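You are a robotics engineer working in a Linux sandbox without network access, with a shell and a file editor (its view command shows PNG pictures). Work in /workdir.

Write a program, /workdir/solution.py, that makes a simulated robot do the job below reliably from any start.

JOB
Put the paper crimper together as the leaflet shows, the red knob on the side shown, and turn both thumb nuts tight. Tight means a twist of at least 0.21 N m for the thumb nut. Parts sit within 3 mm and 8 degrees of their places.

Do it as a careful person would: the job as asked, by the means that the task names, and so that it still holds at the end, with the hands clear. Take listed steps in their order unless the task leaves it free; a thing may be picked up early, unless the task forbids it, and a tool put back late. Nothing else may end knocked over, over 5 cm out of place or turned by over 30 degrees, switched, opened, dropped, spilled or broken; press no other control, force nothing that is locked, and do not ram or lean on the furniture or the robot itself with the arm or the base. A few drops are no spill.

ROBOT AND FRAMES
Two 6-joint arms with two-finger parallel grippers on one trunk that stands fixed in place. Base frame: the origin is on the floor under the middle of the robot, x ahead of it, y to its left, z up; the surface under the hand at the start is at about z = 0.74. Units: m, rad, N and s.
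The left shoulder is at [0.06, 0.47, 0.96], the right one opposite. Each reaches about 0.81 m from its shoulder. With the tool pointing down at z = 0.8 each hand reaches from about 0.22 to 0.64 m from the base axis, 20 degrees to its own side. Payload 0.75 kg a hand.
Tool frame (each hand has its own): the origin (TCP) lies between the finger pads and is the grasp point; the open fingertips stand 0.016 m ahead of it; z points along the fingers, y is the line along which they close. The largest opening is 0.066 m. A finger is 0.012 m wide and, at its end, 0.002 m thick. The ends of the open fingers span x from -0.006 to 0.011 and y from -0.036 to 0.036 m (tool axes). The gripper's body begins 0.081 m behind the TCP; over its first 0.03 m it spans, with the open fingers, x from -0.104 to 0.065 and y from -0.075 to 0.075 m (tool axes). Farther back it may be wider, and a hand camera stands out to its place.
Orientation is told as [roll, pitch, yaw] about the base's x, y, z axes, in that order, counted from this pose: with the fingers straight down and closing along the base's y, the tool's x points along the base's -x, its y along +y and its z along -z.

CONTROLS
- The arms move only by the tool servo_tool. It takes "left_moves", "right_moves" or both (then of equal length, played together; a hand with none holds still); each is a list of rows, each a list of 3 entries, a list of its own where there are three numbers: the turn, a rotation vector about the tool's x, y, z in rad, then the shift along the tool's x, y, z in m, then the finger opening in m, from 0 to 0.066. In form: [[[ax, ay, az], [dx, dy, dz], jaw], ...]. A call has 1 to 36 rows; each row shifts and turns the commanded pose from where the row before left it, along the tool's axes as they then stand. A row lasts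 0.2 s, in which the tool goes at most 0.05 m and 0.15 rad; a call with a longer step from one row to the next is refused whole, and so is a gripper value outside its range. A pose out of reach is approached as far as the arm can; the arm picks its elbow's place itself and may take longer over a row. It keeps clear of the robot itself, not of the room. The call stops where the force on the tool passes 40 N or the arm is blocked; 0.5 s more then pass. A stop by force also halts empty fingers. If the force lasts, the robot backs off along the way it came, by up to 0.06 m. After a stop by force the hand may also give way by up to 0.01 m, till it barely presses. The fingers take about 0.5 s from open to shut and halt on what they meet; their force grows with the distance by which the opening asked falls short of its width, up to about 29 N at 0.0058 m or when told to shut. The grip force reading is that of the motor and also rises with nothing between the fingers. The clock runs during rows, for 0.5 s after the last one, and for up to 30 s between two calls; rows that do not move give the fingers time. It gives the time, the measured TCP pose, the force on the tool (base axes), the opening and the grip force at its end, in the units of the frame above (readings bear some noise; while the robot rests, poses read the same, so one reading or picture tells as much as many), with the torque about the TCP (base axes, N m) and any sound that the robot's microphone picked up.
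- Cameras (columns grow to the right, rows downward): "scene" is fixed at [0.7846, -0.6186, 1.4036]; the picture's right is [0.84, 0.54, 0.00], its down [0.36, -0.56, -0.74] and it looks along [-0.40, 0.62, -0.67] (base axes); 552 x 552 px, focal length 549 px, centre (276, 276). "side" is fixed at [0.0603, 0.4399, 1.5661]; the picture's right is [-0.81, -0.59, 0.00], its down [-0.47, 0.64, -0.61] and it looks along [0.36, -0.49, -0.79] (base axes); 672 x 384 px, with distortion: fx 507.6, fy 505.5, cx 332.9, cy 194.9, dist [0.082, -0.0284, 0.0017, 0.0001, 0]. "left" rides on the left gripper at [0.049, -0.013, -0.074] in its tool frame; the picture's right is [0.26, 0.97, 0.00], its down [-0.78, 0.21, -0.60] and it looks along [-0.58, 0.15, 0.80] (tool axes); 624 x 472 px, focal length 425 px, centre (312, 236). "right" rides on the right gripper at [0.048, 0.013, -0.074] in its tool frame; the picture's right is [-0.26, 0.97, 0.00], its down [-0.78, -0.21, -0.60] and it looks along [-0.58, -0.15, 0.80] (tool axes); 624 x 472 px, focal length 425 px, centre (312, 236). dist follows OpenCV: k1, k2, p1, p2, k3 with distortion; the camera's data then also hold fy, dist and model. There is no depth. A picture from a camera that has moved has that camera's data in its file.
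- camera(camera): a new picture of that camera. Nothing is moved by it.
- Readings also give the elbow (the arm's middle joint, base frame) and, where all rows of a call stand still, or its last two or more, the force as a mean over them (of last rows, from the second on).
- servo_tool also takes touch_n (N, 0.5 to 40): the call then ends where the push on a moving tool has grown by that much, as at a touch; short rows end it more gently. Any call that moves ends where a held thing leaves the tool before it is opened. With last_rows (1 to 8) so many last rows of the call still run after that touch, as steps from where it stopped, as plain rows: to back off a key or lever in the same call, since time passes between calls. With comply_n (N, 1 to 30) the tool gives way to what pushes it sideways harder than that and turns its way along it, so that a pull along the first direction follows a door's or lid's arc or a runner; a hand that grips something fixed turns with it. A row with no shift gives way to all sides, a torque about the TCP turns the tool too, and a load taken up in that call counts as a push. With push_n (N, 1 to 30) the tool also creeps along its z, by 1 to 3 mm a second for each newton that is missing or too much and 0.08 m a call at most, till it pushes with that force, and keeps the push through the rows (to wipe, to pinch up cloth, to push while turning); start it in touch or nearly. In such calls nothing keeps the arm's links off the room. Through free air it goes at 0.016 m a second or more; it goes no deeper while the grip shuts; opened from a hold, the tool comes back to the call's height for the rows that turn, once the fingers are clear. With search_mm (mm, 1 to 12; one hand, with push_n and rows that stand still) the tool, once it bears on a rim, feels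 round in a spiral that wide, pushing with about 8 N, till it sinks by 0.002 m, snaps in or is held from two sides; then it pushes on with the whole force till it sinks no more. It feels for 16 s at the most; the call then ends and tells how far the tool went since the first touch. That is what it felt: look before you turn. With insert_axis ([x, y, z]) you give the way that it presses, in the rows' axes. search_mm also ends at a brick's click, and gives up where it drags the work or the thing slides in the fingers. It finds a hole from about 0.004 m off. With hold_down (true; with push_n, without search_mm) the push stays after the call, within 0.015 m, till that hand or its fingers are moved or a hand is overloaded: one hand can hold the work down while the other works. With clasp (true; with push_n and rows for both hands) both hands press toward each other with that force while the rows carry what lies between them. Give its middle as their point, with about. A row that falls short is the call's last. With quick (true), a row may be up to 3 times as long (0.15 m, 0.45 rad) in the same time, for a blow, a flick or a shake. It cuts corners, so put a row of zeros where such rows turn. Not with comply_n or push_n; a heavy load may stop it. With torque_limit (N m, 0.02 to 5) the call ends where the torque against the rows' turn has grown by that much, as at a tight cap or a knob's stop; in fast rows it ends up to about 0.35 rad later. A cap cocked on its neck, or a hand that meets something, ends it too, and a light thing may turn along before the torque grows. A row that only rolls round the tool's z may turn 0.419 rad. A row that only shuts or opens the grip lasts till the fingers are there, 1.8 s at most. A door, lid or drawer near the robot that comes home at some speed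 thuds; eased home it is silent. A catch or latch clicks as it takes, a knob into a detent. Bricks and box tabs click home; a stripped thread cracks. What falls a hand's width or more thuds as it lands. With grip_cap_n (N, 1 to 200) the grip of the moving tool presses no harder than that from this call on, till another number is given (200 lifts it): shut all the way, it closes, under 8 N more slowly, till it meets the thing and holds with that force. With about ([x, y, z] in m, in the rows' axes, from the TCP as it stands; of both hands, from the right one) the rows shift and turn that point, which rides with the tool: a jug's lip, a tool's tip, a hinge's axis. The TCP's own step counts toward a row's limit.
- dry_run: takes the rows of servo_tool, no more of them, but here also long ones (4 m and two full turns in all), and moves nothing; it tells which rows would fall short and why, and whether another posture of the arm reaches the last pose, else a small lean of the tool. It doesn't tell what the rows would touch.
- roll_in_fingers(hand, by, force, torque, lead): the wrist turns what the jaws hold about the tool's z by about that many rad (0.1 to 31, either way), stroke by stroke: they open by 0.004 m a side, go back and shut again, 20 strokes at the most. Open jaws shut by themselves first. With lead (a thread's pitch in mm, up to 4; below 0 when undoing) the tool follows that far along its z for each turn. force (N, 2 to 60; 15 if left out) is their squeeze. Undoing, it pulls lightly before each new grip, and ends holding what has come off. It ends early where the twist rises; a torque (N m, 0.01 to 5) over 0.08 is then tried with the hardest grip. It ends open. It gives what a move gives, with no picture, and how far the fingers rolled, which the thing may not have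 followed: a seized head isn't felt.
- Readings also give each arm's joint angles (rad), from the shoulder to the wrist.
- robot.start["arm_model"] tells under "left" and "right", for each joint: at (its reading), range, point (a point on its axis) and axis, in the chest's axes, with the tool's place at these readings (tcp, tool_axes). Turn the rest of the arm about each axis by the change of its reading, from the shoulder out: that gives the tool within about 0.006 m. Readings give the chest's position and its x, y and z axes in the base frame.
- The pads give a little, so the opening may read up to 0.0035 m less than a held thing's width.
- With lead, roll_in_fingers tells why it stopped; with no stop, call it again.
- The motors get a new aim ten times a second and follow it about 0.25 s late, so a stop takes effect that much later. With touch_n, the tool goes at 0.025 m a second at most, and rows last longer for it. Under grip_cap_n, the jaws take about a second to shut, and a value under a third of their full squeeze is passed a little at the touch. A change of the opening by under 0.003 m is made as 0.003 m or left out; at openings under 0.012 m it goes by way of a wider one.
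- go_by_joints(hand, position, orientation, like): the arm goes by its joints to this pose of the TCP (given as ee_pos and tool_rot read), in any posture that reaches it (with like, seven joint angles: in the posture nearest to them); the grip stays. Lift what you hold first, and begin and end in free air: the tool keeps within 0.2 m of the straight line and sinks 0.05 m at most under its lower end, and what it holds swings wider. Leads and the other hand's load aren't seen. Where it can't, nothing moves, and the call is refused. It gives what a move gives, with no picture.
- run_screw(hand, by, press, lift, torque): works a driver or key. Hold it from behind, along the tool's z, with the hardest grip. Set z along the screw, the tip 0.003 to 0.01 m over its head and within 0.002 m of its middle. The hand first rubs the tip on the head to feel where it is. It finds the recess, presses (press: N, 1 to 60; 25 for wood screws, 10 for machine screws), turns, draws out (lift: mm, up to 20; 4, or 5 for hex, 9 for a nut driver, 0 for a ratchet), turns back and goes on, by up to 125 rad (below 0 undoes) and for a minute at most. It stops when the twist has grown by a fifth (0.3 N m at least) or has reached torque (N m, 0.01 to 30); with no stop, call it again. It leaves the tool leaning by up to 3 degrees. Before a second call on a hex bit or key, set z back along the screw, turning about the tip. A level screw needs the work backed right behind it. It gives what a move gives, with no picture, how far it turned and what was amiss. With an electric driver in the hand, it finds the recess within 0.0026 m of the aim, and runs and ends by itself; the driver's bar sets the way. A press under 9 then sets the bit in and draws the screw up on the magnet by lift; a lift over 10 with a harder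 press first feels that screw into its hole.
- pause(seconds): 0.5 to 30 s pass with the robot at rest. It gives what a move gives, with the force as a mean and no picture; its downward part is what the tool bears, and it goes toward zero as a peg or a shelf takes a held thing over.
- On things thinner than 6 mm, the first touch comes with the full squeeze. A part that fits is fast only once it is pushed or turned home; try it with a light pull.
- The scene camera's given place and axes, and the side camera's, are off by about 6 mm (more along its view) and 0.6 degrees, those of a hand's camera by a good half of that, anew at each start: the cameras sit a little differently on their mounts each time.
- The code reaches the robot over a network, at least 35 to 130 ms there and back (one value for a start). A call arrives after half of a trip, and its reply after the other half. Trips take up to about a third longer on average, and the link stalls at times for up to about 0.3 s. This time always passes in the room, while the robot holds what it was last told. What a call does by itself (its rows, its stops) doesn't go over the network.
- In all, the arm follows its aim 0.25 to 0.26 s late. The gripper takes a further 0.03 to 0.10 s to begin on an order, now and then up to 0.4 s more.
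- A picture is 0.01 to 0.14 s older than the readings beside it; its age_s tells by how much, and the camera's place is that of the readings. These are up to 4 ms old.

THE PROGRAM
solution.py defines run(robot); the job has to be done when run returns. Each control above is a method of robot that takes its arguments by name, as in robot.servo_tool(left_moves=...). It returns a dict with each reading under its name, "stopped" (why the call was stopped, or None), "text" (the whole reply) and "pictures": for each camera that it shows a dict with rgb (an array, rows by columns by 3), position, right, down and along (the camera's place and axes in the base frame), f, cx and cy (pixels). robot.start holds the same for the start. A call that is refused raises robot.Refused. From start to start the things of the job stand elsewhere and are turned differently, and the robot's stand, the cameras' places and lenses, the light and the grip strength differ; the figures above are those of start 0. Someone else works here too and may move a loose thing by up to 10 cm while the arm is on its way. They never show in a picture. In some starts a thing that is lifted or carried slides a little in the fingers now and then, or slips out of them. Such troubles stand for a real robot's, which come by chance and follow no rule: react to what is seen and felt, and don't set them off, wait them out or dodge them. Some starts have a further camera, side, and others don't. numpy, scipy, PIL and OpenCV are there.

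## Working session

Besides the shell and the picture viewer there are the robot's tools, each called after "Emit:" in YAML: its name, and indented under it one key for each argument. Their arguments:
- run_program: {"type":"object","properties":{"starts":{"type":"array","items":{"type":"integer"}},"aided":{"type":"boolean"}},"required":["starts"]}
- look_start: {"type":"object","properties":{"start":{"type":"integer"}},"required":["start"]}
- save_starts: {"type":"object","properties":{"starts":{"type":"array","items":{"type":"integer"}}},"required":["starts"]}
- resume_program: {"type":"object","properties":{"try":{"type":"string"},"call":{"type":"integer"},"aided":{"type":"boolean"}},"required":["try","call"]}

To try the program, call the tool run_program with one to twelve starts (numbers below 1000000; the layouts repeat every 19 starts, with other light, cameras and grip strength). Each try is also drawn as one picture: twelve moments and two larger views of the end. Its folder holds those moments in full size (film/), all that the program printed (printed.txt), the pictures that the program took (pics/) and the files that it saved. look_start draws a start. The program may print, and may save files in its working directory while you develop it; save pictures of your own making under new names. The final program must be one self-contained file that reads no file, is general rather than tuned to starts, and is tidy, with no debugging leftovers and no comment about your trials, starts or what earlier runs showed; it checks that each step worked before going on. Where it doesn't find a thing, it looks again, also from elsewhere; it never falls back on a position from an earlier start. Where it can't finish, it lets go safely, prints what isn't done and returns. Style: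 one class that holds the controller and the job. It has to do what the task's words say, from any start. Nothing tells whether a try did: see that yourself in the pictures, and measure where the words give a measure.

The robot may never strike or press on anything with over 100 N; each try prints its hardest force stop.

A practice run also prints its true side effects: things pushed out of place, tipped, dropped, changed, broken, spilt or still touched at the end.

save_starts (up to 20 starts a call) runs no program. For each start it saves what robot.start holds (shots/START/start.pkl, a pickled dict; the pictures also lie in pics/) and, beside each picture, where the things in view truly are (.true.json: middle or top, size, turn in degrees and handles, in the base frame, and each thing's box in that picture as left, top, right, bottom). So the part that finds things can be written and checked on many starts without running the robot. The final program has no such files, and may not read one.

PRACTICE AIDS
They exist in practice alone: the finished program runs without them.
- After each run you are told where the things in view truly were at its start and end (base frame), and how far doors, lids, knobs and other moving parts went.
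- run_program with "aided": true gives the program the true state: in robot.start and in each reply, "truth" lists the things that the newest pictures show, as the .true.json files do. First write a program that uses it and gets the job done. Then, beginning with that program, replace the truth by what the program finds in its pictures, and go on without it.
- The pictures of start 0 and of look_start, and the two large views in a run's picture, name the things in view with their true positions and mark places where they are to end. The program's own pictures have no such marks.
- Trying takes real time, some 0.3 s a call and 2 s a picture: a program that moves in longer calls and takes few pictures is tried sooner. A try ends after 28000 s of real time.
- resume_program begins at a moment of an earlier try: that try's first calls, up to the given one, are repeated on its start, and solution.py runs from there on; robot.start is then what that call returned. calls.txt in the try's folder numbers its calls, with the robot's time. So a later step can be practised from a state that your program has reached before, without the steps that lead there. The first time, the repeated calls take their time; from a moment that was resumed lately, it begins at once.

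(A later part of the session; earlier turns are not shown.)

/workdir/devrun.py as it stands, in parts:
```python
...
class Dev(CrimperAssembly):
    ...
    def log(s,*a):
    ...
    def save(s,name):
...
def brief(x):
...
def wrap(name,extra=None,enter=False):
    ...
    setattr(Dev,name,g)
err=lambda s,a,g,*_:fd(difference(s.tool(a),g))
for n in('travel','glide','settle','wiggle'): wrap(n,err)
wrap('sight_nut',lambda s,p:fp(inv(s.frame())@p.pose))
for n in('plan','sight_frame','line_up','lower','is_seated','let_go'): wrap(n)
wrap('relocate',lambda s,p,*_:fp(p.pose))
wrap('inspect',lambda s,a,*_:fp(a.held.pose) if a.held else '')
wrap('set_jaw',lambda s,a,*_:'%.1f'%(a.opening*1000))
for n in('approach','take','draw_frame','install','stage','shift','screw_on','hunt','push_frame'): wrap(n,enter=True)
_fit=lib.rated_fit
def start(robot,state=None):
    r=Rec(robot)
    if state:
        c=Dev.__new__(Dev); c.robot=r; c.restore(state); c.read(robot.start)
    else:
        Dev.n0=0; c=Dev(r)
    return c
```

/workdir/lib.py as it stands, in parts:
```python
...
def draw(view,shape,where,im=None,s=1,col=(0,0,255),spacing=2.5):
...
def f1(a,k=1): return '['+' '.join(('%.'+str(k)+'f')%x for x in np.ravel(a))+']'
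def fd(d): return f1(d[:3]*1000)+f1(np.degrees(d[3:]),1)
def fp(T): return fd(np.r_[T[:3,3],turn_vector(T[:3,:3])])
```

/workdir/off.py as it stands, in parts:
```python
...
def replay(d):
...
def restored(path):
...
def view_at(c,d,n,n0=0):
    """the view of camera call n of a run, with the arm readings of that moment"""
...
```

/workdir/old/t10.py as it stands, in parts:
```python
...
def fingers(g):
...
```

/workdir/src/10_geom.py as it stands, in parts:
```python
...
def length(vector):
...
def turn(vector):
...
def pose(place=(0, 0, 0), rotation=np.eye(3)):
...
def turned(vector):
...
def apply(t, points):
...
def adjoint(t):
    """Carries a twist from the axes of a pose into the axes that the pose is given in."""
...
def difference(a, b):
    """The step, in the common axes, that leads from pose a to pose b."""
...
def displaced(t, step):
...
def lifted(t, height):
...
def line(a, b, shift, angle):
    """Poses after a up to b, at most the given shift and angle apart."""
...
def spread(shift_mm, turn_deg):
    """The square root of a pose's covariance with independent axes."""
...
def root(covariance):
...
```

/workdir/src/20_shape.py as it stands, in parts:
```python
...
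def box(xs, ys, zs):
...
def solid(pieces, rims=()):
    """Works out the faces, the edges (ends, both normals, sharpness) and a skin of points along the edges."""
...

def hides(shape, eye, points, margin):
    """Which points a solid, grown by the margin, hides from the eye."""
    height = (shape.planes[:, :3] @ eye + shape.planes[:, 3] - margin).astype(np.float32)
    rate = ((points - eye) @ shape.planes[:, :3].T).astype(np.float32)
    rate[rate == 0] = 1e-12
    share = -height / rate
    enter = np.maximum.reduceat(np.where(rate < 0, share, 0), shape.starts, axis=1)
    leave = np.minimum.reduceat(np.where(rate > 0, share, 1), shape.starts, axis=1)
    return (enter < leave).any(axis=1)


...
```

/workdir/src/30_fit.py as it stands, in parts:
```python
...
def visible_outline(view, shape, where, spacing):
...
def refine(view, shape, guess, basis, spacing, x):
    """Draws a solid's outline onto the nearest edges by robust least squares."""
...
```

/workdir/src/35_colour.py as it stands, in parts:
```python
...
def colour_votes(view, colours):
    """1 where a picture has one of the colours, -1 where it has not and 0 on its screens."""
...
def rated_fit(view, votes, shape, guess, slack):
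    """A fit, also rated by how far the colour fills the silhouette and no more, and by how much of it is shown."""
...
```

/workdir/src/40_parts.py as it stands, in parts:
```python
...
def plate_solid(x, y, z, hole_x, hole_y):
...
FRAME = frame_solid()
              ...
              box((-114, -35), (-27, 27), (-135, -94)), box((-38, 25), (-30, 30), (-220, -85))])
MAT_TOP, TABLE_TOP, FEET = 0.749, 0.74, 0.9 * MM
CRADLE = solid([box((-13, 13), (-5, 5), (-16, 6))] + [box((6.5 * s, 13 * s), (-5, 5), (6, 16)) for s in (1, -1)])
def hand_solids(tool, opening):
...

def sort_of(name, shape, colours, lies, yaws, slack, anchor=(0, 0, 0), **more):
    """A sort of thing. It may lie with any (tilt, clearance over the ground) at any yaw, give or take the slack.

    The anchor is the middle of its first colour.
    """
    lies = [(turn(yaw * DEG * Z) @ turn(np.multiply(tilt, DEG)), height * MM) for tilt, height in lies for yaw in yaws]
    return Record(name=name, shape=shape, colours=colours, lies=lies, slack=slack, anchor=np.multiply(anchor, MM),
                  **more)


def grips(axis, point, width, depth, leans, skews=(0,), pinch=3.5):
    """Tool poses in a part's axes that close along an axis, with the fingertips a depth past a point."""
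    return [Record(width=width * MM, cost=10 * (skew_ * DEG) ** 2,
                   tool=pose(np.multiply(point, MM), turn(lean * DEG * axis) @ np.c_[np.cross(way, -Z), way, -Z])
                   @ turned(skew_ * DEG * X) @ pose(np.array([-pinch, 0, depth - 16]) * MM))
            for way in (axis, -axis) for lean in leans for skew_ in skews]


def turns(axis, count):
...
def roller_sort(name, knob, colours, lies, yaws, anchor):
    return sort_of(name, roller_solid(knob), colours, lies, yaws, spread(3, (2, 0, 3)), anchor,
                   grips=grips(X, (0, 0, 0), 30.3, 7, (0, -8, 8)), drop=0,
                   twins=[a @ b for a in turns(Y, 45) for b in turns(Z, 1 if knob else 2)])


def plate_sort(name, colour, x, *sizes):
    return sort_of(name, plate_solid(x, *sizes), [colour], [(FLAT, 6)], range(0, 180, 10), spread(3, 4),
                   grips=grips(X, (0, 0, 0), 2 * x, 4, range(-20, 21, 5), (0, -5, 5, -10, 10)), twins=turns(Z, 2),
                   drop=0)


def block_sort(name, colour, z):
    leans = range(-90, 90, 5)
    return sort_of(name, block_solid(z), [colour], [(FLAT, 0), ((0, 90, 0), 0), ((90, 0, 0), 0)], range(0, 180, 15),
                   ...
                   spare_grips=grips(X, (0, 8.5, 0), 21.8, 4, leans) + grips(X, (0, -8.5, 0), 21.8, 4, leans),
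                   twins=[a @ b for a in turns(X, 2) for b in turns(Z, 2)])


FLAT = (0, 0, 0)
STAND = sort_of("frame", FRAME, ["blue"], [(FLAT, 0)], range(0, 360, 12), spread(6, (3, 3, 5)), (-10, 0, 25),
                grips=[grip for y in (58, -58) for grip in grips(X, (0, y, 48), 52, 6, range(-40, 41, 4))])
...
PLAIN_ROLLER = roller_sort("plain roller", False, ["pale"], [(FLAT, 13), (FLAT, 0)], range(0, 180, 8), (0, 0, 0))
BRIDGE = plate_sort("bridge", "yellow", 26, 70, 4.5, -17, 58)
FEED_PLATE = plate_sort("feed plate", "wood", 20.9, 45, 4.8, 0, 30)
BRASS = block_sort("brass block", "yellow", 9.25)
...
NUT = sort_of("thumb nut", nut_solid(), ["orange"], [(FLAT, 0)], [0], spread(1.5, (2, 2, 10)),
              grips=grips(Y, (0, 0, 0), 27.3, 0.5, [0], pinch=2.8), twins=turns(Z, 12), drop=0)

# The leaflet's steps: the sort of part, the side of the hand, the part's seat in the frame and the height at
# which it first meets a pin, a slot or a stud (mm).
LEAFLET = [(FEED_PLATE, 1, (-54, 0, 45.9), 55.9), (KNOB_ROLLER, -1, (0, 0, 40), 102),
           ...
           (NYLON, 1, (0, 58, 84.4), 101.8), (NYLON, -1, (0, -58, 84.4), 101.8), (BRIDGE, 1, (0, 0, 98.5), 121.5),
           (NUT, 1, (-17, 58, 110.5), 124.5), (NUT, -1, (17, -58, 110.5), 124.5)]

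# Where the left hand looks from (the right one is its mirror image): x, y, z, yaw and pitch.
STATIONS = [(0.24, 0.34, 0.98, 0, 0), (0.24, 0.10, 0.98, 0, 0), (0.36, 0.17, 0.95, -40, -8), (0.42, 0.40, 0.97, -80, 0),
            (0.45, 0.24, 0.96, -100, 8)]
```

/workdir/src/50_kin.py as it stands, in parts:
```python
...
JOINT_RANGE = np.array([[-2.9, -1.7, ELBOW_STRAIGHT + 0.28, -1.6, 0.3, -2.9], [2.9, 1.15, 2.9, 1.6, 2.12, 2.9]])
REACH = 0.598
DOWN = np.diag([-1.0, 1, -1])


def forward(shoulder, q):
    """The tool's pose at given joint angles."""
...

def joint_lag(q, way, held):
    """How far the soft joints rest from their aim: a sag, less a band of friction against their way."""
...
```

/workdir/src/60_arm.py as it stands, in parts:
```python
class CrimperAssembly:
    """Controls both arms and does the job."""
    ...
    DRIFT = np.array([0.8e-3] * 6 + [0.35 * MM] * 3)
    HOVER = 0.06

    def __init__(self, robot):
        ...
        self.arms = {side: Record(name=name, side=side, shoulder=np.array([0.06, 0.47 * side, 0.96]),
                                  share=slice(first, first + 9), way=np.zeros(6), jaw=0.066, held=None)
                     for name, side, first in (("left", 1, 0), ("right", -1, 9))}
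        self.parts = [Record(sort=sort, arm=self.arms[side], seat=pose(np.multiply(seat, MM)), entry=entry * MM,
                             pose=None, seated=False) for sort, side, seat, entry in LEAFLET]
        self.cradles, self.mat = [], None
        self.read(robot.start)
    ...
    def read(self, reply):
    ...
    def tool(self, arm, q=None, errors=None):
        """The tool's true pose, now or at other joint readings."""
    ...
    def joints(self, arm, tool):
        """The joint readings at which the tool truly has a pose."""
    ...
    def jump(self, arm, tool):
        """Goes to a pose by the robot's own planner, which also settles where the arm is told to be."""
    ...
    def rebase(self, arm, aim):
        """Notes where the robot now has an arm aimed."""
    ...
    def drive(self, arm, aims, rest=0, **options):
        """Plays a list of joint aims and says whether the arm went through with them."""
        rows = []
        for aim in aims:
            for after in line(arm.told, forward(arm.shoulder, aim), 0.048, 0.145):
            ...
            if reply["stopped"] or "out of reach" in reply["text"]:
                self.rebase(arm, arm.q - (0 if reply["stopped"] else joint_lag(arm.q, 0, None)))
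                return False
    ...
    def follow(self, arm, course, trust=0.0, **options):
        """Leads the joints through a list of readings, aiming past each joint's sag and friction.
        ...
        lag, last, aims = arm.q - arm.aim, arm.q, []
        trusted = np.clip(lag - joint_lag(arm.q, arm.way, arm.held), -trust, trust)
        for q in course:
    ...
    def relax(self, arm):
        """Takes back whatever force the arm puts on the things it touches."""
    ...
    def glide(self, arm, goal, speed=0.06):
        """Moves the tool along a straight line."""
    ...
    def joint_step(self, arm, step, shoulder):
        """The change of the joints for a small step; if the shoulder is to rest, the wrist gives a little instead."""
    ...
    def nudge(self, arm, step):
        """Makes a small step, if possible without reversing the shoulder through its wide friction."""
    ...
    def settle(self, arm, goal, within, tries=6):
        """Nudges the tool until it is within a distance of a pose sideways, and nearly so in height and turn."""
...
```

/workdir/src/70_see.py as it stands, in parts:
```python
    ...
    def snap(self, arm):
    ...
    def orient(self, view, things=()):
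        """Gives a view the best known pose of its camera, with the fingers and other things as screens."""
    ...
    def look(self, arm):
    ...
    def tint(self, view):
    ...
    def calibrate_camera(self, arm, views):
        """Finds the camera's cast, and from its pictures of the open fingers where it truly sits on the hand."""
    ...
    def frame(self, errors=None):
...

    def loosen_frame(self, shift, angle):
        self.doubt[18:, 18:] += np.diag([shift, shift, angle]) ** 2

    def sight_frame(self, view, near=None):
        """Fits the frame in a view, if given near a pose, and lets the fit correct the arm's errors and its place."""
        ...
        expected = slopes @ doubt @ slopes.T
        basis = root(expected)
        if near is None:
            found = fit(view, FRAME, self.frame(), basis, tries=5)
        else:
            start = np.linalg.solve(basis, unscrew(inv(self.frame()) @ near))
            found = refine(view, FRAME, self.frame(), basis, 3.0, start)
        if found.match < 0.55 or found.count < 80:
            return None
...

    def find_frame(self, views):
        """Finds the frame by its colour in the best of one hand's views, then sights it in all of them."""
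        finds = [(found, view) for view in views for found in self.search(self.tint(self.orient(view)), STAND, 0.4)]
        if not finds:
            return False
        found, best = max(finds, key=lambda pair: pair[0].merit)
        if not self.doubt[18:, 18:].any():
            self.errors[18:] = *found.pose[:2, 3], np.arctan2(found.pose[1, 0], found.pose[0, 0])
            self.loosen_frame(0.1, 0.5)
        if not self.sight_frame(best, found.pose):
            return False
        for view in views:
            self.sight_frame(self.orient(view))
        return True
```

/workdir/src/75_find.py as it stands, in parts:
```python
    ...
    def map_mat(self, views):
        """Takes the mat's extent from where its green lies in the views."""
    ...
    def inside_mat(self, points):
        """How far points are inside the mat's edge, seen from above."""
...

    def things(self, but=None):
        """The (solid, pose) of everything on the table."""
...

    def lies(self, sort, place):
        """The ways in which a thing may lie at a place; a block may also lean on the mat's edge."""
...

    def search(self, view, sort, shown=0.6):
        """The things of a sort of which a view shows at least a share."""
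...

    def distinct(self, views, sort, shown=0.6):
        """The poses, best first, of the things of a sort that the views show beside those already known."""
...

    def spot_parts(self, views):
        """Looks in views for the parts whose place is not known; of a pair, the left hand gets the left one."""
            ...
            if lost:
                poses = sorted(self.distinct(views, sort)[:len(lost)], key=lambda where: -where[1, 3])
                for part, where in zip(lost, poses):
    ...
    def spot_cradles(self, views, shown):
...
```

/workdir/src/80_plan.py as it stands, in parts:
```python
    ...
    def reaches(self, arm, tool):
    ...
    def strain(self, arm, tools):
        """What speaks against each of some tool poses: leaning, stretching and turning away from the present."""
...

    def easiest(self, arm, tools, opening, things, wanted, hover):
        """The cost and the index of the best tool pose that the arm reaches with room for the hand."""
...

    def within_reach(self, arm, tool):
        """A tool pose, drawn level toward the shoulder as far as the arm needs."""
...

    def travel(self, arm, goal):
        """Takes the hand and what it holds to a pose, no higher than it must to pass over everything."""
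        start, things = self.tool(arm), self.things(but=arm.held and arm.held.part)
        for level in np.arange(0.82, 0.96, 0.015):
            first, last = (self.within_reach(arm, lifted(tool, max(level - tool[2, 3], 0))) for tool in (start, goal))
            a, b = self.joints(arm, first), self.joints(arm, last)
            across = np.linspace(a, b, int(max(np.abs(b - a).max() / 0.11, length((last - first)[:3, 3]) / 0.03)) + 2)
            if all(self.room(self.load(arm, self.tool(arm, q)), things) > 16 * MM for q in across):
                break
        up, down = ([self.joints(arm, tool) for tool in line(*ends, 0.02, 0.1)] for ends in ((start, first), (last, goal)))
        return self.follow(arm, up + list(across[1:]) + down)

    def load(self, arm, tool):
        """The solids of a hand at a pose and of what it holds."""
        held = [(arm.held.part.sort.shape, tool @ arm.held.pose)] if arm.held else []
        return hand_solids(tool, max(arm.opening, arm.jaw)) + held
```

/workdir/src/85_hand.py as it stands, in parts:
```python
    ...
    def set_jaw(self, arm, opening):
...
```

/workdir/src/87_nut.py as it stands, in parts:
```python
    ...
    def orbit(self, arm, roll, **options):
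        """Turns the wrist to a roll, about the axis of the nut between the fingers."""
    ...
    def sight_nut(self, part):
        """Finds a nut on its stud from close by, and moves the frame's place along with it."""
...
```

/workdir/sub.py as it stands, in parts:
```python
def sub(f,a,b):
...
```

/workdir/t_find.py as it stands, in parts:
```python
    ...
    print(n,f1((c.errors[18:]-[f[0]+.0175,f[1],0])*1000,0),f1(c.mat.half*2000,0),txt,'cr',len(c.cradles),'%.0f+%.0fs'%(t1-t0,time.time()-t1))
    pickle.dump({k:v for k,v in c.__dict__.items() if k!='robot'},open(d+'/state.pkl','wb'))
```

```bash
cd /workdir && W=160 ./lg 6 . | cut -c11-
```

```text
uns/031_start6
 !! stopped in row 9 (left hand): the torque grew by the amount asked; the commanded pose is now the measured one ["left joints allow a turn about the
 [-20.7 65.3 123.6] [-1 29 7 2 -0 -12] q5 -61.9 jaw 26.9 T -0.09 [('nut', 0.861, -123.0), ('ame', 0.808, -88.0)]
 [-20.7 65.1 123.7] [-1 31 4 1 2 -33] q5 -57.4 jaw 26.9 T 0.06 [('nut', 0.861, -127.0), ('ame', 0.808, -88.0)]
 [-20.7 64.9 123.6] [-0 30 5 -0 0 -26] q5 -51.3 jaw 26.9 T 0.11 [('nut', 0.861, -133.0), ('ame', 0.808, -88.0)]
 [-20.7 64.8 123.6] [-1 29 7 -0 -2 -33] q5 -45.9 jaw 26.9 T 0.14 [('nut', 0.861, -139.0), ('ame', 0.808, -88.0)]
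 [-20.5 64.7 123.4] [-0 30 7 0 -3 -38] q5 -40.5 jaw 26.9 T 0.15 [('nut', 0.861, -144.0), ('ame', 0.808, -88.0)]
 [-20.6 64.5 123.5] [-1 30 7 -1 -3 -37] q5 -34.7 jaw 26.9 T 0.20 [('nut', 0.861, -150.0), ('ame', 0.808, -88.0)]
 [-20.8 64.3 123.6] [-2 29 9 0 -5 -31] q5 -28.6 jaw 26.9 T 0.12 [('nut', 0.861, -156.0), ('ame', 0.808, -88.0)]
 [-20.8 64.2 123.4] [-2 29 9 1 -5 -28] q5 -22.8 jaw 26.9 T 0.07 [('nut', 0.861, -162.0), ('ame', 0.808, -88.0)]
 [-21.2 64.1 123.8] [-2 29 7 1 -3 -32] q5 -17.3 jaw 26.9 T 0.12 [('nut', 0.861, -167.0), ('ame', 0.808, -88.0)]
 [-21.4 63.8 123.9] [-3 30 4 -0 -0 -35] q5 -11.7 jaw 26.9 T 0.13 [('nut', 0.861, -173.0), ('ame', 0.808, -88.0)]
 [-21.5 63.8 124.1] [-3 30 5 -0 -0 -39] q5 -6.2 jaw 26.9 T 0.18 [('nut', 0.861, -177.0), ('ame', 0.808, -88.0)]
 [-21.5 63.7 124.3] [-3 29 6 -0 -1 -31] q5 -0.0 jaw 26.5 T 0.15 [('nut', 0.861, -177.0), ('ame', 0.808, -88.0)]
 [-21.7 63.8 124.5] [-3 29 4 0 1 -33] q5 5.6 jaw 26.1 T 0.11 [('nut', 0.861, -178.0), ('ame', 0.808, -88.0)]
 [-21.7 63.7 124.8] [-3 29 4 0 1 -23] q5 11.9 jaw 25.4 T 0.01 [('nut', 0.861, -178.0), ('ame', 0.808, -88.0)]
 [-21.5 63.7 124.9] [-3 29 3 -1 2 -38] q5 16.8 jaw 25.0 T 0.21 [('nut', 0.861, 180.0), ('ame', 0.808, -88.0)]
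```

```bash
cd /workdir && ls runs/030_start6/pics | tail -4; cat > t.py <<'EOF'
from off import *
d='runs/030_start6'; c=restored(d+'/state_345.pkl'); R=load(d+'/rec.pkl')
ns=[i+249 for i,r in enumerate(R) if r[0]=='camera']
v=view_at(c,d,ns[-1],249); p=c.parts[8]
im=draw(v,NUT.shape,p.pose,s=2)
v.screens=[]
for f in hand_solids(v.tool,v.opening)[1:]: draw(v,*f,im,s=2,col=(255,255,0),spacing=4)
print(fp(inv(v.tool)@p.pose))
print([ (r[2]['left_grasp_force'],r[2]['left_opening']) for r in R[-30:] if 'left_opening' in r[2]][::3])
e=cv2.imread('runs/031_start6/film.png')[600:,624:]
cv2.imwrite('v/a.png',cv2.convertScaleAbs(im[50:650,150:1100],alpha=1.6)); cv2.imwrite('v/b.png',cv2.convertScaleAbs(e,alpha=1.6))
EOF
./py t.py
```

```text
381_left.json
381_left.png
389_left.json
389_left.png
[4.7 2.1 15.1][-66.6 167.1 -1.6]
[(0.1, 0.0402), (27.3, 0.0261), (0.0, 0.0402), (0.0, 0.0402), (26.9, 0.0269), (26.7, 0.0269), (27.2, 0.0269), (26.9, 0.0269), (26.4, 0.0269), (27.0, 0.0269)]
```

View /workdir/v/a.png

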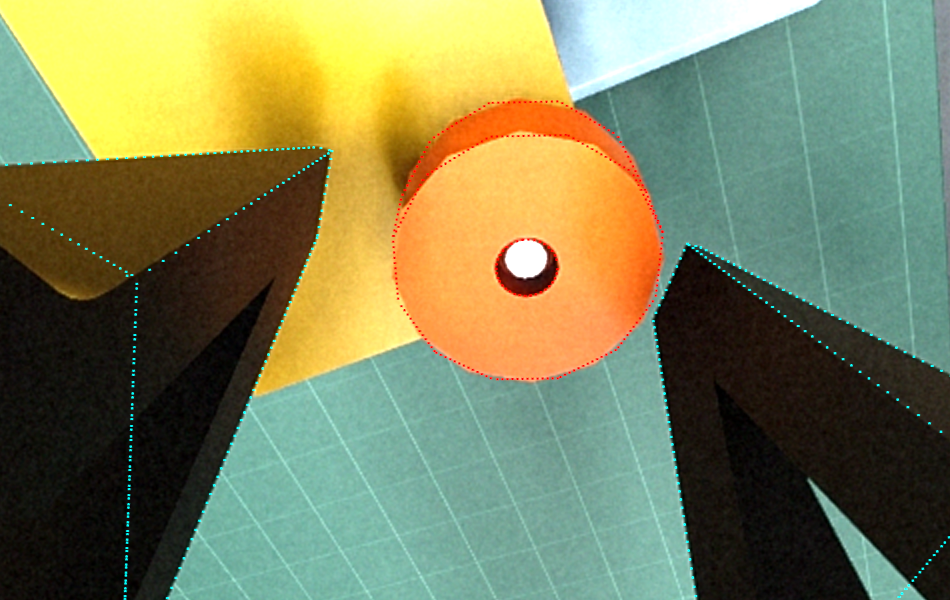

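View /workdir/v/b.png

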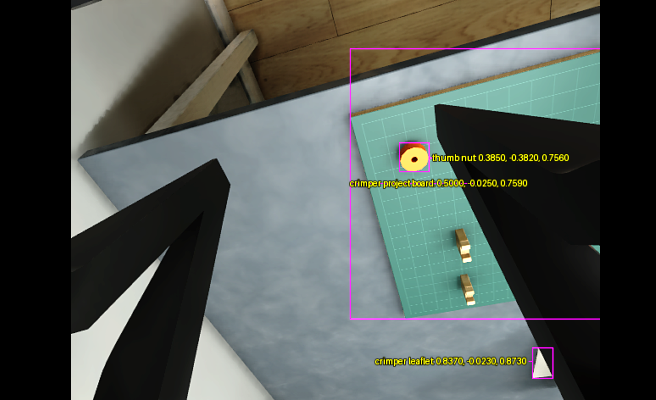

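```bash
cd /workdir && tail -1 runs/031_start6/calls.txt; cat > solution.py <<'EOF'
import sys; sys.path.insert(0,'/workdir')
from devrun import *
def run(robot):
    c=start(robot,'/workdir/runs/030_start6/state_345.pkl'); c.n0=375
    p=c.parts[8]; a=p.arm; R=c.robot
    c.rebase(a,a.q-joint_lag(a.q,0,None)); c.set_jaw(a,.04)
    c.jump(a,forward(a.shoulder,a.q-joint_lag(a.q,0,None)))
    def yaw(): return [(x['name'][-3:],x['yaw']) for x in R.camera(camera='scene').get('truth',[]) if 'frame' in x['name'] or 'nut' in x['name'] and x['centre'][2]>.8]
    for x,z in ((3.5,17),(1,17),(6,17),(3.5,11.5),(0,11.5)):
        c.set_jaw(a,.04); c.orbit(a,-.3); c.sight_nut(p)
        tools=[p.pose@t@pose(rotation=DOWN)@pose((-x*MM,0,-z*MM)) for t in NUT.twins]
        c.settle(a,max(tools,key=lambda t:t[:3,0]@c.tool(a)[:3,0]),.7*MM,tries=5); c.relax(a); c.set_jaw(a,0)
        c.sight_nut(p); c.log('CFG',x,z,fp(inv(c.tool(a))@p.pose),yaw())
        T=[];J=[]
        for k in range(8):
            c.drive(a,[a.aim+[0,0,0,0,0,.04]],rest=1); T.append(a.twist); J.append(a.opening*1000)
            if a.twist>.5: break
        c.log('CFG',f1(T,2),f1(J),yaw())
        c.relax(a)
EOF
```

```text
375 619.2 s camera
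```

Emit:
resume_program:
  try: "031_start6"
  call: 375
  aided: true

```text
start 6: the program ran to its end; ended at 697 s after 100 calls; force stops 0; side effects: crimper nut is still touched; picture: runs/032_start6/film.png
truly, at the start (base frame, m): roller with red knob middle [0.519, -0.3, 0.777], turned -90.0 degrees; plain roller middle [0.604, -0.285, 0.777], turned -90.0 degrees; brass spacer block middle [0.332, -0.039, 0.758], turned -100.0 degrees; nylon pressure block middle [0.334, -0.118, 0.757], turned 180.0 degrees; brass spacer block middle [0.363, -0.282, 0.758], turned -43.0 degrees; nylon pressure block middle [0.349, 0.13, 0.757], turned -60.0 degrees; crimper bridge middle [0.6, 0.235, 0.761], turned -90.0 degrees; feed plate middle [0.505, 0.285, 0.762], turned -90.0 degrees; thumb nut middle [0.353, 0.347, 0.756], turned -125.0 degrees; thumb nut middle [0.385, -0.382, 0.756], turned -8.0 degrees; crimper frame middle [0.518, -0.025, 0.808], turned -90.0 degrees; crimper project board middle [0.5, -0.025, 0.759], turned -90.0 degrees
truly, at the end (base frame, m): roller with red knob middle [0.437, -0.026, 0.791], turned -88.0 degrees; plain roller middle [0.437, -0.012, 0.822], turned -88.0 degrees; brass spacer block middle [0.434, 0.047, 0.806], turned -88.0 degrees; nylon pressure block middle [0.435, 0.046, 0.836], turned -88.0 degrees; crimper bridge middle [0.436, -0.013, 0.849], turned -89.0 degrees; feed plate middle [0.382, -0.014, 0.797], turned -89.0 degrees; thumb nut middle [0.417, 0.045, 0.861], turned 161.0 degrees; thumb nut middle [0.385, -0.381, 0.756], turned -8.0 degrees; crimper frame middle [0.419, -0.012, 0.808], turned -88.0 degrees; crimper project board middle [0.5, -0.025, 0.759], turned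 -90.0 degrees; crimper leaflet middle [0.837, -0.023, 0.873], turned -93.0 degrees
```

```bash
cd /workdir && W=160 ./lg 6 . | grep -e CFG -e '!!' | cut -c11-
```

```text
 CFG 3.5 17 [4.2 0.1 17.0][-90.2 -155.5 -0.2] [('nut', 179.0), ('ame', -88.0)]
 CFG [0.23 0.28 0.24 0.23 0.13 0.18 0.20 0.08] [26.9 26.9 26.9 26.5 26.5 26.5 26.1 25.7] [('nut', 178.0), ('ame', -88.0)]
 CFG 1 17 [0.5 0.1 15.8][-89.9 -155.9 0.1] [('nut', 178.0), ('ame', -88.0)]
 CFG [0.22 0.31 0.25 0.21 0.16 0.18 0.05 0.05] [26.9 26.9 26.9 26.5 26.5 26.5 25.7 25.4] [('nut', 176.0), ('ame', -88.0)]
 CFG 6 17 [6.1 0.3 17.0][-48.4 -173.3 0.7] [('nut', 176.0), ('ame', -88.0)]
 CFG [0.02 0.14 0.29 0.38 0.40 0.43 0.46 0.43] [25.4 25.0 25.0 25.0 25.0 25.0 25.0 25.0] [('nut', 168.0), ('ame', -88.0)]
 CFG 3.5 11.5 [3.0 0.2 9.7][46.2 173.6 0.1] [('nut', 168.0), ('ame', -88.0)]
 CFG [0.12 0.07 0.22 0.26 0.45 0.49 0.52] [25.7 25.4 25.4 25.0 25.0 25.0 25.0] [('nut', 163.0), ('ame', -88.0)]
 CFG 0 11.5 [-0.2 0.0 11.2][46.7 173.7 -0.2] [('nut', 163.0), ('ame', -88.0)]
 CFG [-0.00 0.17 0.24 0.31 0.44 0.47 0.53] [25.4 25.4 25.0 25.0 25.0 25.0 25.4] [('nut', 161.0), ('ame', -88.0)]
```

```bash
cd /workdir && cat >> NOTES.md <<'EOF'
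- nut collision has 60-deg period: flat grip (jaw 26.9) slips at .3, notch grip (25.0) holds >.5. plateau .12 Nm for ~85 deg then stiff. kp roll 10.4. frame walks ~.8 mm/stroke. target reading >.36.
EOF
cat > t2.py <<'EOF'
from sub import sub
import re
def cut(f,a,b,new):
    s=open('src/'+f).read(); i=s.index(a); j=s.index(b,i) if b else len(s); open('src/'+f,'w').write(s[:i]+new+s[j:])
# lag without load
for f in('50_kin.py','60_arm.py'):
    s=open('src/'+f).read()
    s=s.replace('joint_lag(q, way, held)','joint_lag(q, way)').replace(', arm.held)',')').replace('joint_lag(arm.q, 0, None)','joint_lag(arm.q, 0)')
    open('src/'+f,'w').write(s)
sub('50_kin.py','DOWN = np.diag([-1.0, 1, -1])\n','DOWN = np.diag([-1.0, 1, -1])\nROLL = np.eye(6)[5]\n')
sub('60_arm.py','way=np.zeros(6), jaw=0.066, held=None)','jaw=OPEN, held=None, parked=False)')
sub('60_arm.py','self.cradles, self.mat = [], None','self.crimper, self.cradles, self.mat, self.spot = FRAME, [], None, None')
sub('60_arm.py','        rows = []\n','        rows, arm.parked = [], False\n')
sub('40_parts.py','MAT_TOP, TABLE_TOP, FEET = 0.749, 0.74, 0.9 * MM','OPEN, MAT_TOP, TABLE_TOP, FEET = 0.066, 0.749, 0.74, 0.9 * MM')
cut('40_parts.py','def sort_of(','def grips(','''def sort_of(name, shape, colours, lies, yaws, slack, anchor=(0, 0, 0), **more):
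    """A sort of thing. It may lie with any (tilt, clearance over the ground) at any yaw, give or take the slack.

    The anchor is the middle of its first colour. Twins are the turns that make no difference to it. It is let go
    a drop above its seat, and held aside of it for a look at the frame. Left at one of its tilts, it falls upright.
    """
    lies = [(turn(yaw * DEG * Z) @ turn(np.multiply(tilt, DEG)), height * MM) for tilt, height in lies for yaw in yaws]
    return Record(name=name, shape=shape, colours=colours, lies=lies, slack=slack, anchor=np.multiply(anchor, MM),
                  **{"drop": 0, "aside": 0, "tilts": [FLAT], "spare_grips": [], **more})


''')
sub('40_parts.py','(0, -8, 8)), drop=0,','(0, -8, 8, -16, 16)),')
cut('40_parts.py','def plate_sort(','def block_sort','''def plate_sort(name, colour, aside, x, *sizes):
    return sort_of(name, plate_solid(x, *sizes), [colour], [(FLAT, 6), (FLAT, 0)], range(0, 180, 10), spread(3, 4),
                   grips=grips(X, (0, 0, 0), 2 * x, 4, range(-20, 21, 5), (0, -5, 5, -10, 10)), twins=turns(Z, 2),
                   aside=aside * MM)


''')
sub('40_parts.py','''                   twins=[a @ b for a in turns(X, 2) for b in turns(Z, 2)])''','''                   twins=[a @ b for a in turns(X, 2) for b in turns(Z, 2)],
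                   tilts=[FLAT, (15, 0, 0), (-15, 0, 0), (0, 20, 0), (0, -20, 0)])''')
sub('40_parts.py','"yellow", 26, 70','"yellow", 55, 26, 70'); sub('40_parts.py','"wood", 20.9, 45','"wood", 0, 20.9, 45')
sub('40_parts.py','grips=grips(Y, (0, 0, 0), 27.3, 0.5, [0], pinch=2.8), twins=turns(Z, 12), drop=0)','grips=grips(Y, (0, 0, 0), 27.3, 0.5, (0, -10, 10, -20, 20)), twins=turns(Z, 12))')
sub('40_parts.py','(NUT, 1, (-17, 58, 110.5), 124.5), (NUT, -1, (17, -58, 110.5), 124.5)]','(NUT, 1, (-17, 58, 115.3), 124.5), (NUT, -1, (17, -58, 115.3), 124.5)]\nTHREAD = 5 * MM  # how far a nut screws down from there')
sub('40_parts.py','''# The leaflet's steps''','''
# The leaflet's steps''') if 0 else 0
# sighting
sub('70_see.py','''    def sight_frame(self, view, near=None):''','''    def landmark(self, view):
        """Screens a view for sighting the frame; gives the frame's solid, joined by its parts if they hide it."""
        others = self.loose() + self.load(view.arm, self.tool(view.arm, view.q))[3:]
        self.orient(view, others + self.seated())
        if len(visible_outline(view, FRAME, self.frame(), 3.0)[0]) > 100:
            return FRAME
        self.orient(view, others)
        return self.crimper

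    def sight_frame(self, view, near=None):''')
sub('70_see.py','''        basis = root(expected)
''','''        shape, basis = self.landmark(view), root(expected)
''')
sub('70_see.py','found = fit(view, FRAME, self.frame(), basis, tries=5)','found = fit(view, shape, self.frame(), basis, tries=5)')
sub('70_see.py','found = refine(view, FRAME, self.frame(), basis, 3.0, start)','found = refine(view, shape, self.frame(), basis, 3.0, start)')
sub('70_see.py','found.count < 80','found.count < 70')
cut('70_see.py','    def find_frame(',None,'''    def find_frame(self, views):
        """Finds the frame by its colour in the best of one hand's views, then sights it in all of them."""
        colours = STAND.colours + [colour for part in self.parts if part.seated for colour in part.sort.colours]
        sort = Record(**{**vars(STAND), "shape": self.crimper, "colours": colours})
        finds = [(found, view) for view in views for found in self.search(self.tint(self.orient(view)), sort, 0.4)]
        if not finds:
            return False
        found, best = max(finds, key=lambda pair: pair[0].merit)
        if length((found.pose - self.frame())[:3, 3]) > 0.05 or not self.doubt[18:, 18:].any():
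            self.place_frame(found.pose, 0.1, 0.5)
        if not self.sight_frame(best, found.pose):
            return False
        for view in views:
            self.sight_frame(view)
        return True
''')
cut('70_see.py','    def loosen_frame','    def landmark','''    def place_frame(self, where, shift, angle):
        """Takes the frame to stand at a pose, give or take a further shift and angle."""
        self.errors[18:] = *where[:2, 3], np.arctan2(where[1, 0], where[0, 0])
        self.doubt[18:, 18:] += np.diag([shift, shift, angle]) ** 2

''')
cut('75_find.py','    def things(','    def lies(','''    def seated(self, but=None):
        return [(part.sort.shape, self.frame() @ part.seat) for part in self.parts if part.seated and part is not but]

    def loose(self, but=None):
        parts = [(part.sort.shape, part.pose) for part in self.parts if part.pose is not None and part is not but]
        return parts + [(CRADLE, where) for where in self.cradles]

    def things(self, but=None):
        """The (solid, pose) of everything on the table."""
        return [(FRAME, self.frame())] + self.seated(but) + self.loose(but)

''')
sub('75_find.py','def spot_parts(self, views):','def spot_parts(self, views, shown):')
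sub('75_find.py','self.distinct(views, sort)[:len(lost)]','self.distinct(views, sort, shown)[:len(lost)]')
sub('75_find.py','def distinct(self, views, sort, shown=0.6)','def distinct(self, views, sort, shown)')
sub('75_find.py','def search(self, view, sort, shown=0.6)','def search(self, view, sort, shown)')
# planning
cut('80_plan.py','    def easiest(','    def within_reach','''    def easiest(self, arm, tools, opening, things, wanted, hover, extra=0):
        """The cost and the index of the best tool pose that the arm reaches with room for the hand."""
        costs, best = self.strain(arm, tools) + extra, (np.inf, None)
        for index in np.argsort(costs)[:40]:
            if costs[index] >= best[0]:
                break
            if all(self.reaches(arm, tools[index] @ pose(-back * Z)) for back in (0, hover)):
                room = self.room(hand_solids(tools[index], opening), things)
                cost = costs[index] + 60 * max(wanted - room, 0)
                if room > wanted - 5 * MM and cost < best[0]:
                    best = cost, index
        return best

    def endings(self, part, goals):
        """All the poses in which a part meets some goals, and the cost of being left tilted in each."""
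        goals, twins = np.reshape(goals, (-1, 4, 4)), np.array(part.sort.twins)
        return (goals[:, None] @ twins).reshape(-1, 4, 4), np.repeat(2.5 * (1 - goals[:, 2, 2]), len(twins))

    def plan(self, arm, part, goals, choice):
        """The best of a choice of grips by which an arm can take a part and bring it to one of the goals."""
        twins, things, best = np.array(part.sort.twins), self.things(but=part), Record(cost=np.inf)
        starts, (ends, tilts) = part.pose @ twins, self.endings(part, goals)
        bounds = [self.strain(arm, starts @ grip.tool).min() + grip.cost
                  + (self.strain(arm, ends @ grip.tool) + tilts).min(initial=np.inf) for grip in choice]
        for bound, grip in sorted(zip(bounds, choice), key=lambda pair: pair[0]):
            if bound >= best.cost:
                break
            taking, start = self.easiest(arm, starts @ grip.tool, grip.width + 8 * MM, things, 5 * MM, self.HOVER)
            if start is None:
                continue
            leaving, end = self.easiest(arm, ends @ grip.tool, grip.width + 6 * MM, things, 3.5 * MM, 0.02, tilts)
            if taking + leaving + grip.cost < best.cost:
                best = Record(cost=taking + leaving + grip.cost, arm=arm, grip=grip, start=starts[start], end=ends[end],
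                              twin=twins[end % len(twins)], tool=starts[start] @ grip.tool)
        return best if best.cost < np.inf else None

    def frame_way(self):
        """The frame all along its way to the work spot."""
        return [(FRAME, where) for where in [self.frame()] + line(self.frame(), self.spot, 0.02, 0.1)]

    def berths(self, arm, part):
        """Poses in which an arm may leave a part on the mat, clear of everything and handy for the part's own arm."""
        shape = part.sort.shape
        places = np.mgrid[0.25:0.7:0.015, -0.42:0.42:0.015, MAT_TOP + 0.01:1].reshape(3, -1).T
        own, other = (np.linalg.norm((places - one.shoulder)[:, :2], axis=1) for one in (part.arm, arm))
        room = np.min([self.inside_mat(places) + 0.012, clearance(self.things(but=part), places),
                       clearance(self.frame_way(), places) - 0.012], axis=0) - shape.radius
        costs = np.maximum(other, 0.52) + 0.1 * own + 5 * np.maximum(0.025 - room, 0)
        costs[(room < 0.012) | (own > 0.56) | (own < 0.28)] = np.inf
        if arm is part.arm:
            costs += 0.3 * np.linalg.norm(places - self.spot[:3, 3], axis=1)
        rotations = [turn(yaw * DEG * Z) @ turn(np.multiply(tilt, DEG))
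                     for yaw in range(0, 360, 15) for tilt in part.sort.tilts]
        return [pose(np.r_[places[index, :2], MAT_TOP + 1.5 * MM - (shape.corners @ rotation[2]).min()], rotation)
                for index in np.argsort(costs)[:3] if costs[index] < np.inf for rotation in rotations]

''')
cut('80_plan.py','    def travel(','    def load(','''    def travel(self, arm, goal):
        """Takes the hand and what it holds to a pose, no higher than it must to pass over everything."""
        start, things = self.tool(arm), self.things()
        for level in np.arange(0.82, 0.96, 0.015):
            first, last = (self.within_reach(arm, lifted(tool, max(level - tool[2, 3], 0))) for tool in (start, goal))
            a, b = self.joints(arm, first), self.joints(arm, last)
            across = np.linspace(a, b, int(max(np.abs(b - a).max() / 0.11, length((last - first)[:3, 3]) / 0.03)) + 2)
            if all(self.room(self.load(arm, self.tool(arm, q)), things) > 16 * MM for q in across):
                break
        up, down = ([self.joints(arm, tool) for tool in line(*ends, 0.02, 0.1)]
                    for ends in ((start, first), (last, goal)))
        return self.follow(arm, up + list(across[1:]) + down)

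    def park(self, arm):
        if not arm.parked:
            self.travel(arm, pose(HOME * [1, arm.side, 1], DOWN))
            arm.jaw = OPEN
            self.jump(arm, pose(HOME * [1, arm.side, 1], DOWN))
            arm.parked = True

    def make_way(self, arm):
        self.park(self.arms[-arm.side])

''')
sub('40_parts.py','# Where the left hand looks from (the right one is its mirror image): x, y, z, yaw and pitch.\n','# Where the left hand waits, and where it looks from: x, y, z, yaw and pitch. The right one is its mirror image.\nHOME = np.array([0.24, 0.42, 1.0])\n')
sub('20_shape.py','def hides(','''def clearance(things, points):
    """Each point's distance from the nearest of the boxes that bound some (solid, pose) pairs."""
    offsets = [np.abs(apply(inv(where), points) - shape.middle) - (shape.bounds[1] - shape.middle)
               for shape, where in things]
    return np.linalg.norm(np.maximum(offsets, 0), axis=2).min(axis=0)


def hides(''')
EOF
./py t2.py
cat > src/85_hand.py <<'EOF'

    # Taking and leaving parts

    def set_jaw(self, arm, opening):
        arm.jaw = min(opening, OPEN)
        return self.drive(arm, [], rest=1)

    def relocate(self, part, view, widely):
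        """Finds a loose part again in a close view, near its last place or else anywhere in the view."""
        sort = part.sort
        self.orient(view, self.things(but=part))
        finds = [rated_fit(view, colour_votes(view, sort.colours), sort.shape, part.pose, 1.5 * sort.slack)]
        if widely or not finds[0].good:
            finds += self.search(view, sort, 0.35)
        finds = [found for found in finds if found.good and found.shown > 0.2]
        if finds:
            part.pose = max(finds, key=lambda found: found.merit - 3 * length((found.pose - part.pose)[:3, 3])).pose
        return bool(finds)

    def hover(self, arm, part, goals, choice):
        """Brings the open hand over a part, looking and planning anew until it is there; gives the plan, if any."""
        plan, seen = self.plan(arm, part, goals, choice), False
        for _ in range(6):
            if plan is None:
                break
            error = difference(self.tool(arm), plan.tool @ pose(-self.HOVER * Z))
            if seen and length(error[:3]) < 0.018 and length(error[3:]) < 15 * DEG:
                return plan
            self.make_way(arm)
            arm.jaw = OPEN
            self.travel(arm, plan.tool @ pose(-self.HOVER * Z))
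            view = self.look(arm)
            seen = self.relocate(part, view, widely=True)
            if not seen:
                part.pose = None
                break
            self.spot_cradles([view], 0.5)
            plan = self.plan(arm, part, goals, choice)
        return None

    def close_in(self, arm, part, plan):
        """Puts the fingers round a part, after a last look from just above it; says whether it was still there."""
        room = self.room(hand_solids(plan.tool, plan.grip.width + 16 * MM)[1:], self.things(but=part))
        arm.jaw = min(plan.grip.width + np.clip(16 * MM + 2 * (room - 4 * MM), 8 * MM, 16 * MM), OPEN)
        skin = apply(inv(plan.tool) @ plan.start, part.sort.shape.skin)
        self.glide(arm, plan.tool @ pose((skin[np.abs(skin[:, 0]) < 0.06, 2].min() - 22 * MM) * Z))
        part.pose = plan.start
        if not self.relocate(part, self.look(arm), widely=False) or length((part.pose - plan.start)[:3, 3]) > 6 * MM:
            return False
        goal = pose((part.pose - plan.start)[:3, 3]) @ plan.tool
        self.glide(arm, goal, speed=0.04)
        self.settle(arm, goal, 1.2 * MM, tries=3)
        return True

    def take(self, arm, part, goals, choice):
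        """Grips a part so that it can be brought to a goal, and lifts it; gives the plan if the hand then holds it."""
        plan = self.hover(arm, part, goals, choice)
        if plan is None or not self.close_in(arm, part, plan):
            return None
        self.set_jaw(arm, 0)
        gripped, lay = self.tool(arm), part.pose
        if -4.5 * MM < arm.opening - plan.grip.width < 2 * MM:
            arm.held, part.pose = Record(part=part, pose=inv(plan.grip.tool), width=arm.opening), None
            arm.held.pose[[0, 2], 3] = (inv(gripped) @ lay)[[0, 2], 3]
            self.glide(arm, self.within_reach(arm, lifted(gripped, 0.035)))
            if self.inspect(arm, self.look(arm), 2.5):
                return plan
            if self.holds(arm):
                self.glide(arm, lifted(gripped, 1.5 * MM))
        part.pose = lay
        self.let_go(arm, plan.grip.width + 10 * MM, self.HOVER)
        return None

    def holds(self, arm):
        return arm.held is not None and arm.opening > arm.held.width - 5 * MM

    def inspect(self, arm, view, slack):
        """Finds how the held part sits between the fingers, and says whether it is still there."""
        if not self.holds(arm):
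            return False
        held, sort = arm.held, arm.held.part.sort
        votes = colour_votes(self.orient(view, self.things()), sort.colours)
        for scale in (slack, 5):
            basis = adjoint(inv(held.pose)) @ (scale * spread((1, 0.3, 1), (1, 2, 0.8)))
            basis[3:][np.diag(sort.slack)[3:] == 0] = 0
            found = rated_fit(view, votes, sort.shape, view.tool @ held.pose, basis)
            if found.match > 0.45 and 1.5 * found.match + found.fill > 1.25:
                held.pose = inv(view.tool) @ found.pose
                return True
        return False

    def let_go(self, arm, opening, back):
        """Opens the fingers and draws them back along their length."""
        self.set_jaw(arm, opening)
        arm.held = None
        self.glide(arm, self.within_reach(arm, self.tool(arm) @ pose(-back * Z)), speed=0.08)

    def put_down(self, arm):
        """Sets what a hand holds, if it still does, down at a berth and looks how it lies."""
        held, part = arm.held, arm.held.part
        if self.holds(arm):
            ends, tilts = self.endings(part, self.berths(arm, part))
            _, end = self.easiest(arm, ends @ inv(held.pose), held.width + 7 * MM, self.things(), 3 * MM, 0.02, tilts)
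            if end is None:
                raise RuntimeError(f"there is no place to put the {part.sort.name} down")
            self.travel(arm, self.within_reach(arm, lifted(ends[end] @ inv(held.pose), 0.02)))
        if not self.holds(arm):
            arm.held = None
            return
        self.inspect(arm, self.look(arm), 1.5)
        self.glide(arm, ends[end] @ inv(held.pose), speed=0.03)
        self.settle(arm, ends[end] @ inv(held.pose), 1.5 * MM, tries=2)
        self.let_go(arm, held.width + 12 * MM, 0.05)
        part.pose = ends[end]
        self.set_jaw(arm, OPEN)
        if not self.relocate(part, self.look(arm), widely=True):
            part.pose = None

    # Lowering parts into the frame

    def over_seat(self, part, twin, height):
        """The tool pose that holds a part over its seat with its middle at a height in the frame."""
        return self.frame() @ lifted(part.seat, height - part.seat[2, 3]) @ twin @ inv(part.arm.held.pose)

    def held_height(self, arm):
        return (inv(self.frame()) @ self.tool(arm) @ arm.held.pose)[2, 3]

    def line_up(self, part, twin):
        """Sights a held part and the frame in one picture, then holds the part just over its way in."""
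        arm = part.arm
        self.travel(arm, pose(-part.sort.aside * X) @ self.over_seat(part, twin, part.entry + 12 * MM))
        view = self.look(arm)
        if not self.inspect(arm, view, 1.2) or not self.check_frame(view):
            return False
        lowest = self.over_seat(part, twin, part.seat[2, 3] + part.sort.drop)
        if not self.reaches(arm, lowest) or self.room(hand_solids(lowest, arm.opening), self.things()) < -2 * MM:
            return False
        self.glide(arm, self.over_seat(part, twin, part.entry + 4 * MM))
        self.settle(arm, self.over_seat(part, twin, part.entry + 3 * MM), 0.8 * MM, tries=2)
        return True

    def wiggle(self, arm, tool, along, across):
        """Leads the hand to and fro about a pose, along the rollers and across them."""
        phases = np.linspace(0, 2 * np.pi, 25)
        steps = np.c_[across * np.sin(2 * phases), along * np.sin(phases), 0 * phases] @ self.frame()[:3, :3].T
        return self.follow(arm, [self.joints(arm, pose(step) @ tool) for step in steps])

    def lower(self, part, twin):
        """Lowers a lined-up part to just over its seat, wiggling it where it catches; says whether it went in."""
        arm, last = part.arm, part.seat[2, 3] + part.sort.drop
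        through = max(last, part.entry - 11 * MM)
        for height in np.linspace(through, last, int((through - last) / (13 * MM) + 0.7) + 1):
            goal = self.over_seat(part, twin, height)
            self.glide(arm, goal, speed=0.025)
            for along, across in np.array([(3, 0), (5, 1), (7, 2.5)]) * MM:
                if self.held_height(arm) > height + 4.5 * MM:
                    self.wiggle(arm, goal, along, across)
            if self.held_height(arm) > height + 4.5 * MM or not self.holds(arm):
                return False
        if self.held_height(arm) > last + 1.5 * MM:
            self.nudge(arm, np.r_[(last - self.held_height(arm)) * Z, 0, 0, 0])
        return True

    def check_seat(self, part):
        """Looks, if need be from two places, whether a part that was let go is in its seat or sticks above it."""
        arm, shape = part.arm, part.sort.shape
        for step in ((0.02, 0, 0.015), (0, 0, 0)):
            part.pose = self.frame() @ part.seat
            view = self.look(arm)
            self.check_frame(view)
            votes = colour_votes(self.orient(view, self.things(but=part)), part.sort.colours)
            found = rated_fit(view, votes, shape, self.frame() @ part.seat, spread((1, 1, 2), 1.5))
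            if found.match > 0.5 and found.fill > 0.3 and length(found.twist[:3]) < 3 * MM:
                part.pose, part.seated = None, True
                pieces = [apply(part.seat, piece) for piece in shape.pieces] * (part.sort is not NUT)
                self.crimper = solid([piece / MM for piece in self.crimper.pieces + pieces])
                return True
            arm.jaw = OPEN
            self.glide(arm, self.within_reach(arm, pose(step) @ self.tool(arm)))
        rise = part.entry - part.seat[2, 3]
        found = rated_fit(view, votes, shape, lifted(part.pose, rise / 2), spread((2, 2, rise / MM / 3 + 2), 5))
        part.pose = found.pose if found.good else None
        return False

    def insert(self, part, twin):
        """Puts a held part into the frame, or else down again; says whether it is seated."""
        arm = part.arm
        for _ in range(3):
            if not self.line_up(part, twin):
                break
            if self.lower(part, twin):
                self.let_go(arm, arm.held.width + 7 * MM, max(0.04, 0.125 - part.seat[2, 3]))
                return self.check_seat(part)
            self.glide(arm, self.over_seat(part, twin, part.entry + 12 * MM), speed=0.04)
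            self.place_frame(self.frame(), 2 * MM, 0.02)
        self.put_down(arm)
        return False
EOF
cat > src/87_nut.py <<'EOF'

    # Turning the nuts

    def orbit(self, arm, roll, **options):
        """Turns the wrist to a roll, about the axis of the nut between the fingers."""
        pivot, course = inv(NUT.grips[0].tool)[:3, 3], []
        for angle in np.linspace(arm.q[5], roll, int(abs(roll - arm.q[5]) / 0.135) + 2)[1:]:
            q = np.r_[arm.q[:5], angle]
            shift = apply(self.tool(arm), pivot) - apply(self.tool(arm, q), pivot)
            course.append(q + self.joint_step(arm, np.r_[shift, 0, 0, 0], shoulder=False))
        return self.follow(arm, course, **options)

    def round_nut(self, part):
        """The upright tool pose in which the fingers are round a nut, at the start of a stroke."""
        tool = pose((self.frame() @ part.seat)[:3, 3]) @ NUT.grips[0].tool
        for _ in range(3):
            tool = tool @ inv(NUT.grips[0].tool) @ turned((self.joints(part.arm, tool)[5] + self.STROKE) * Z)
            tool = tool @ NUT.grips[0].tool
        return tool

    def sight_nut(self, part):
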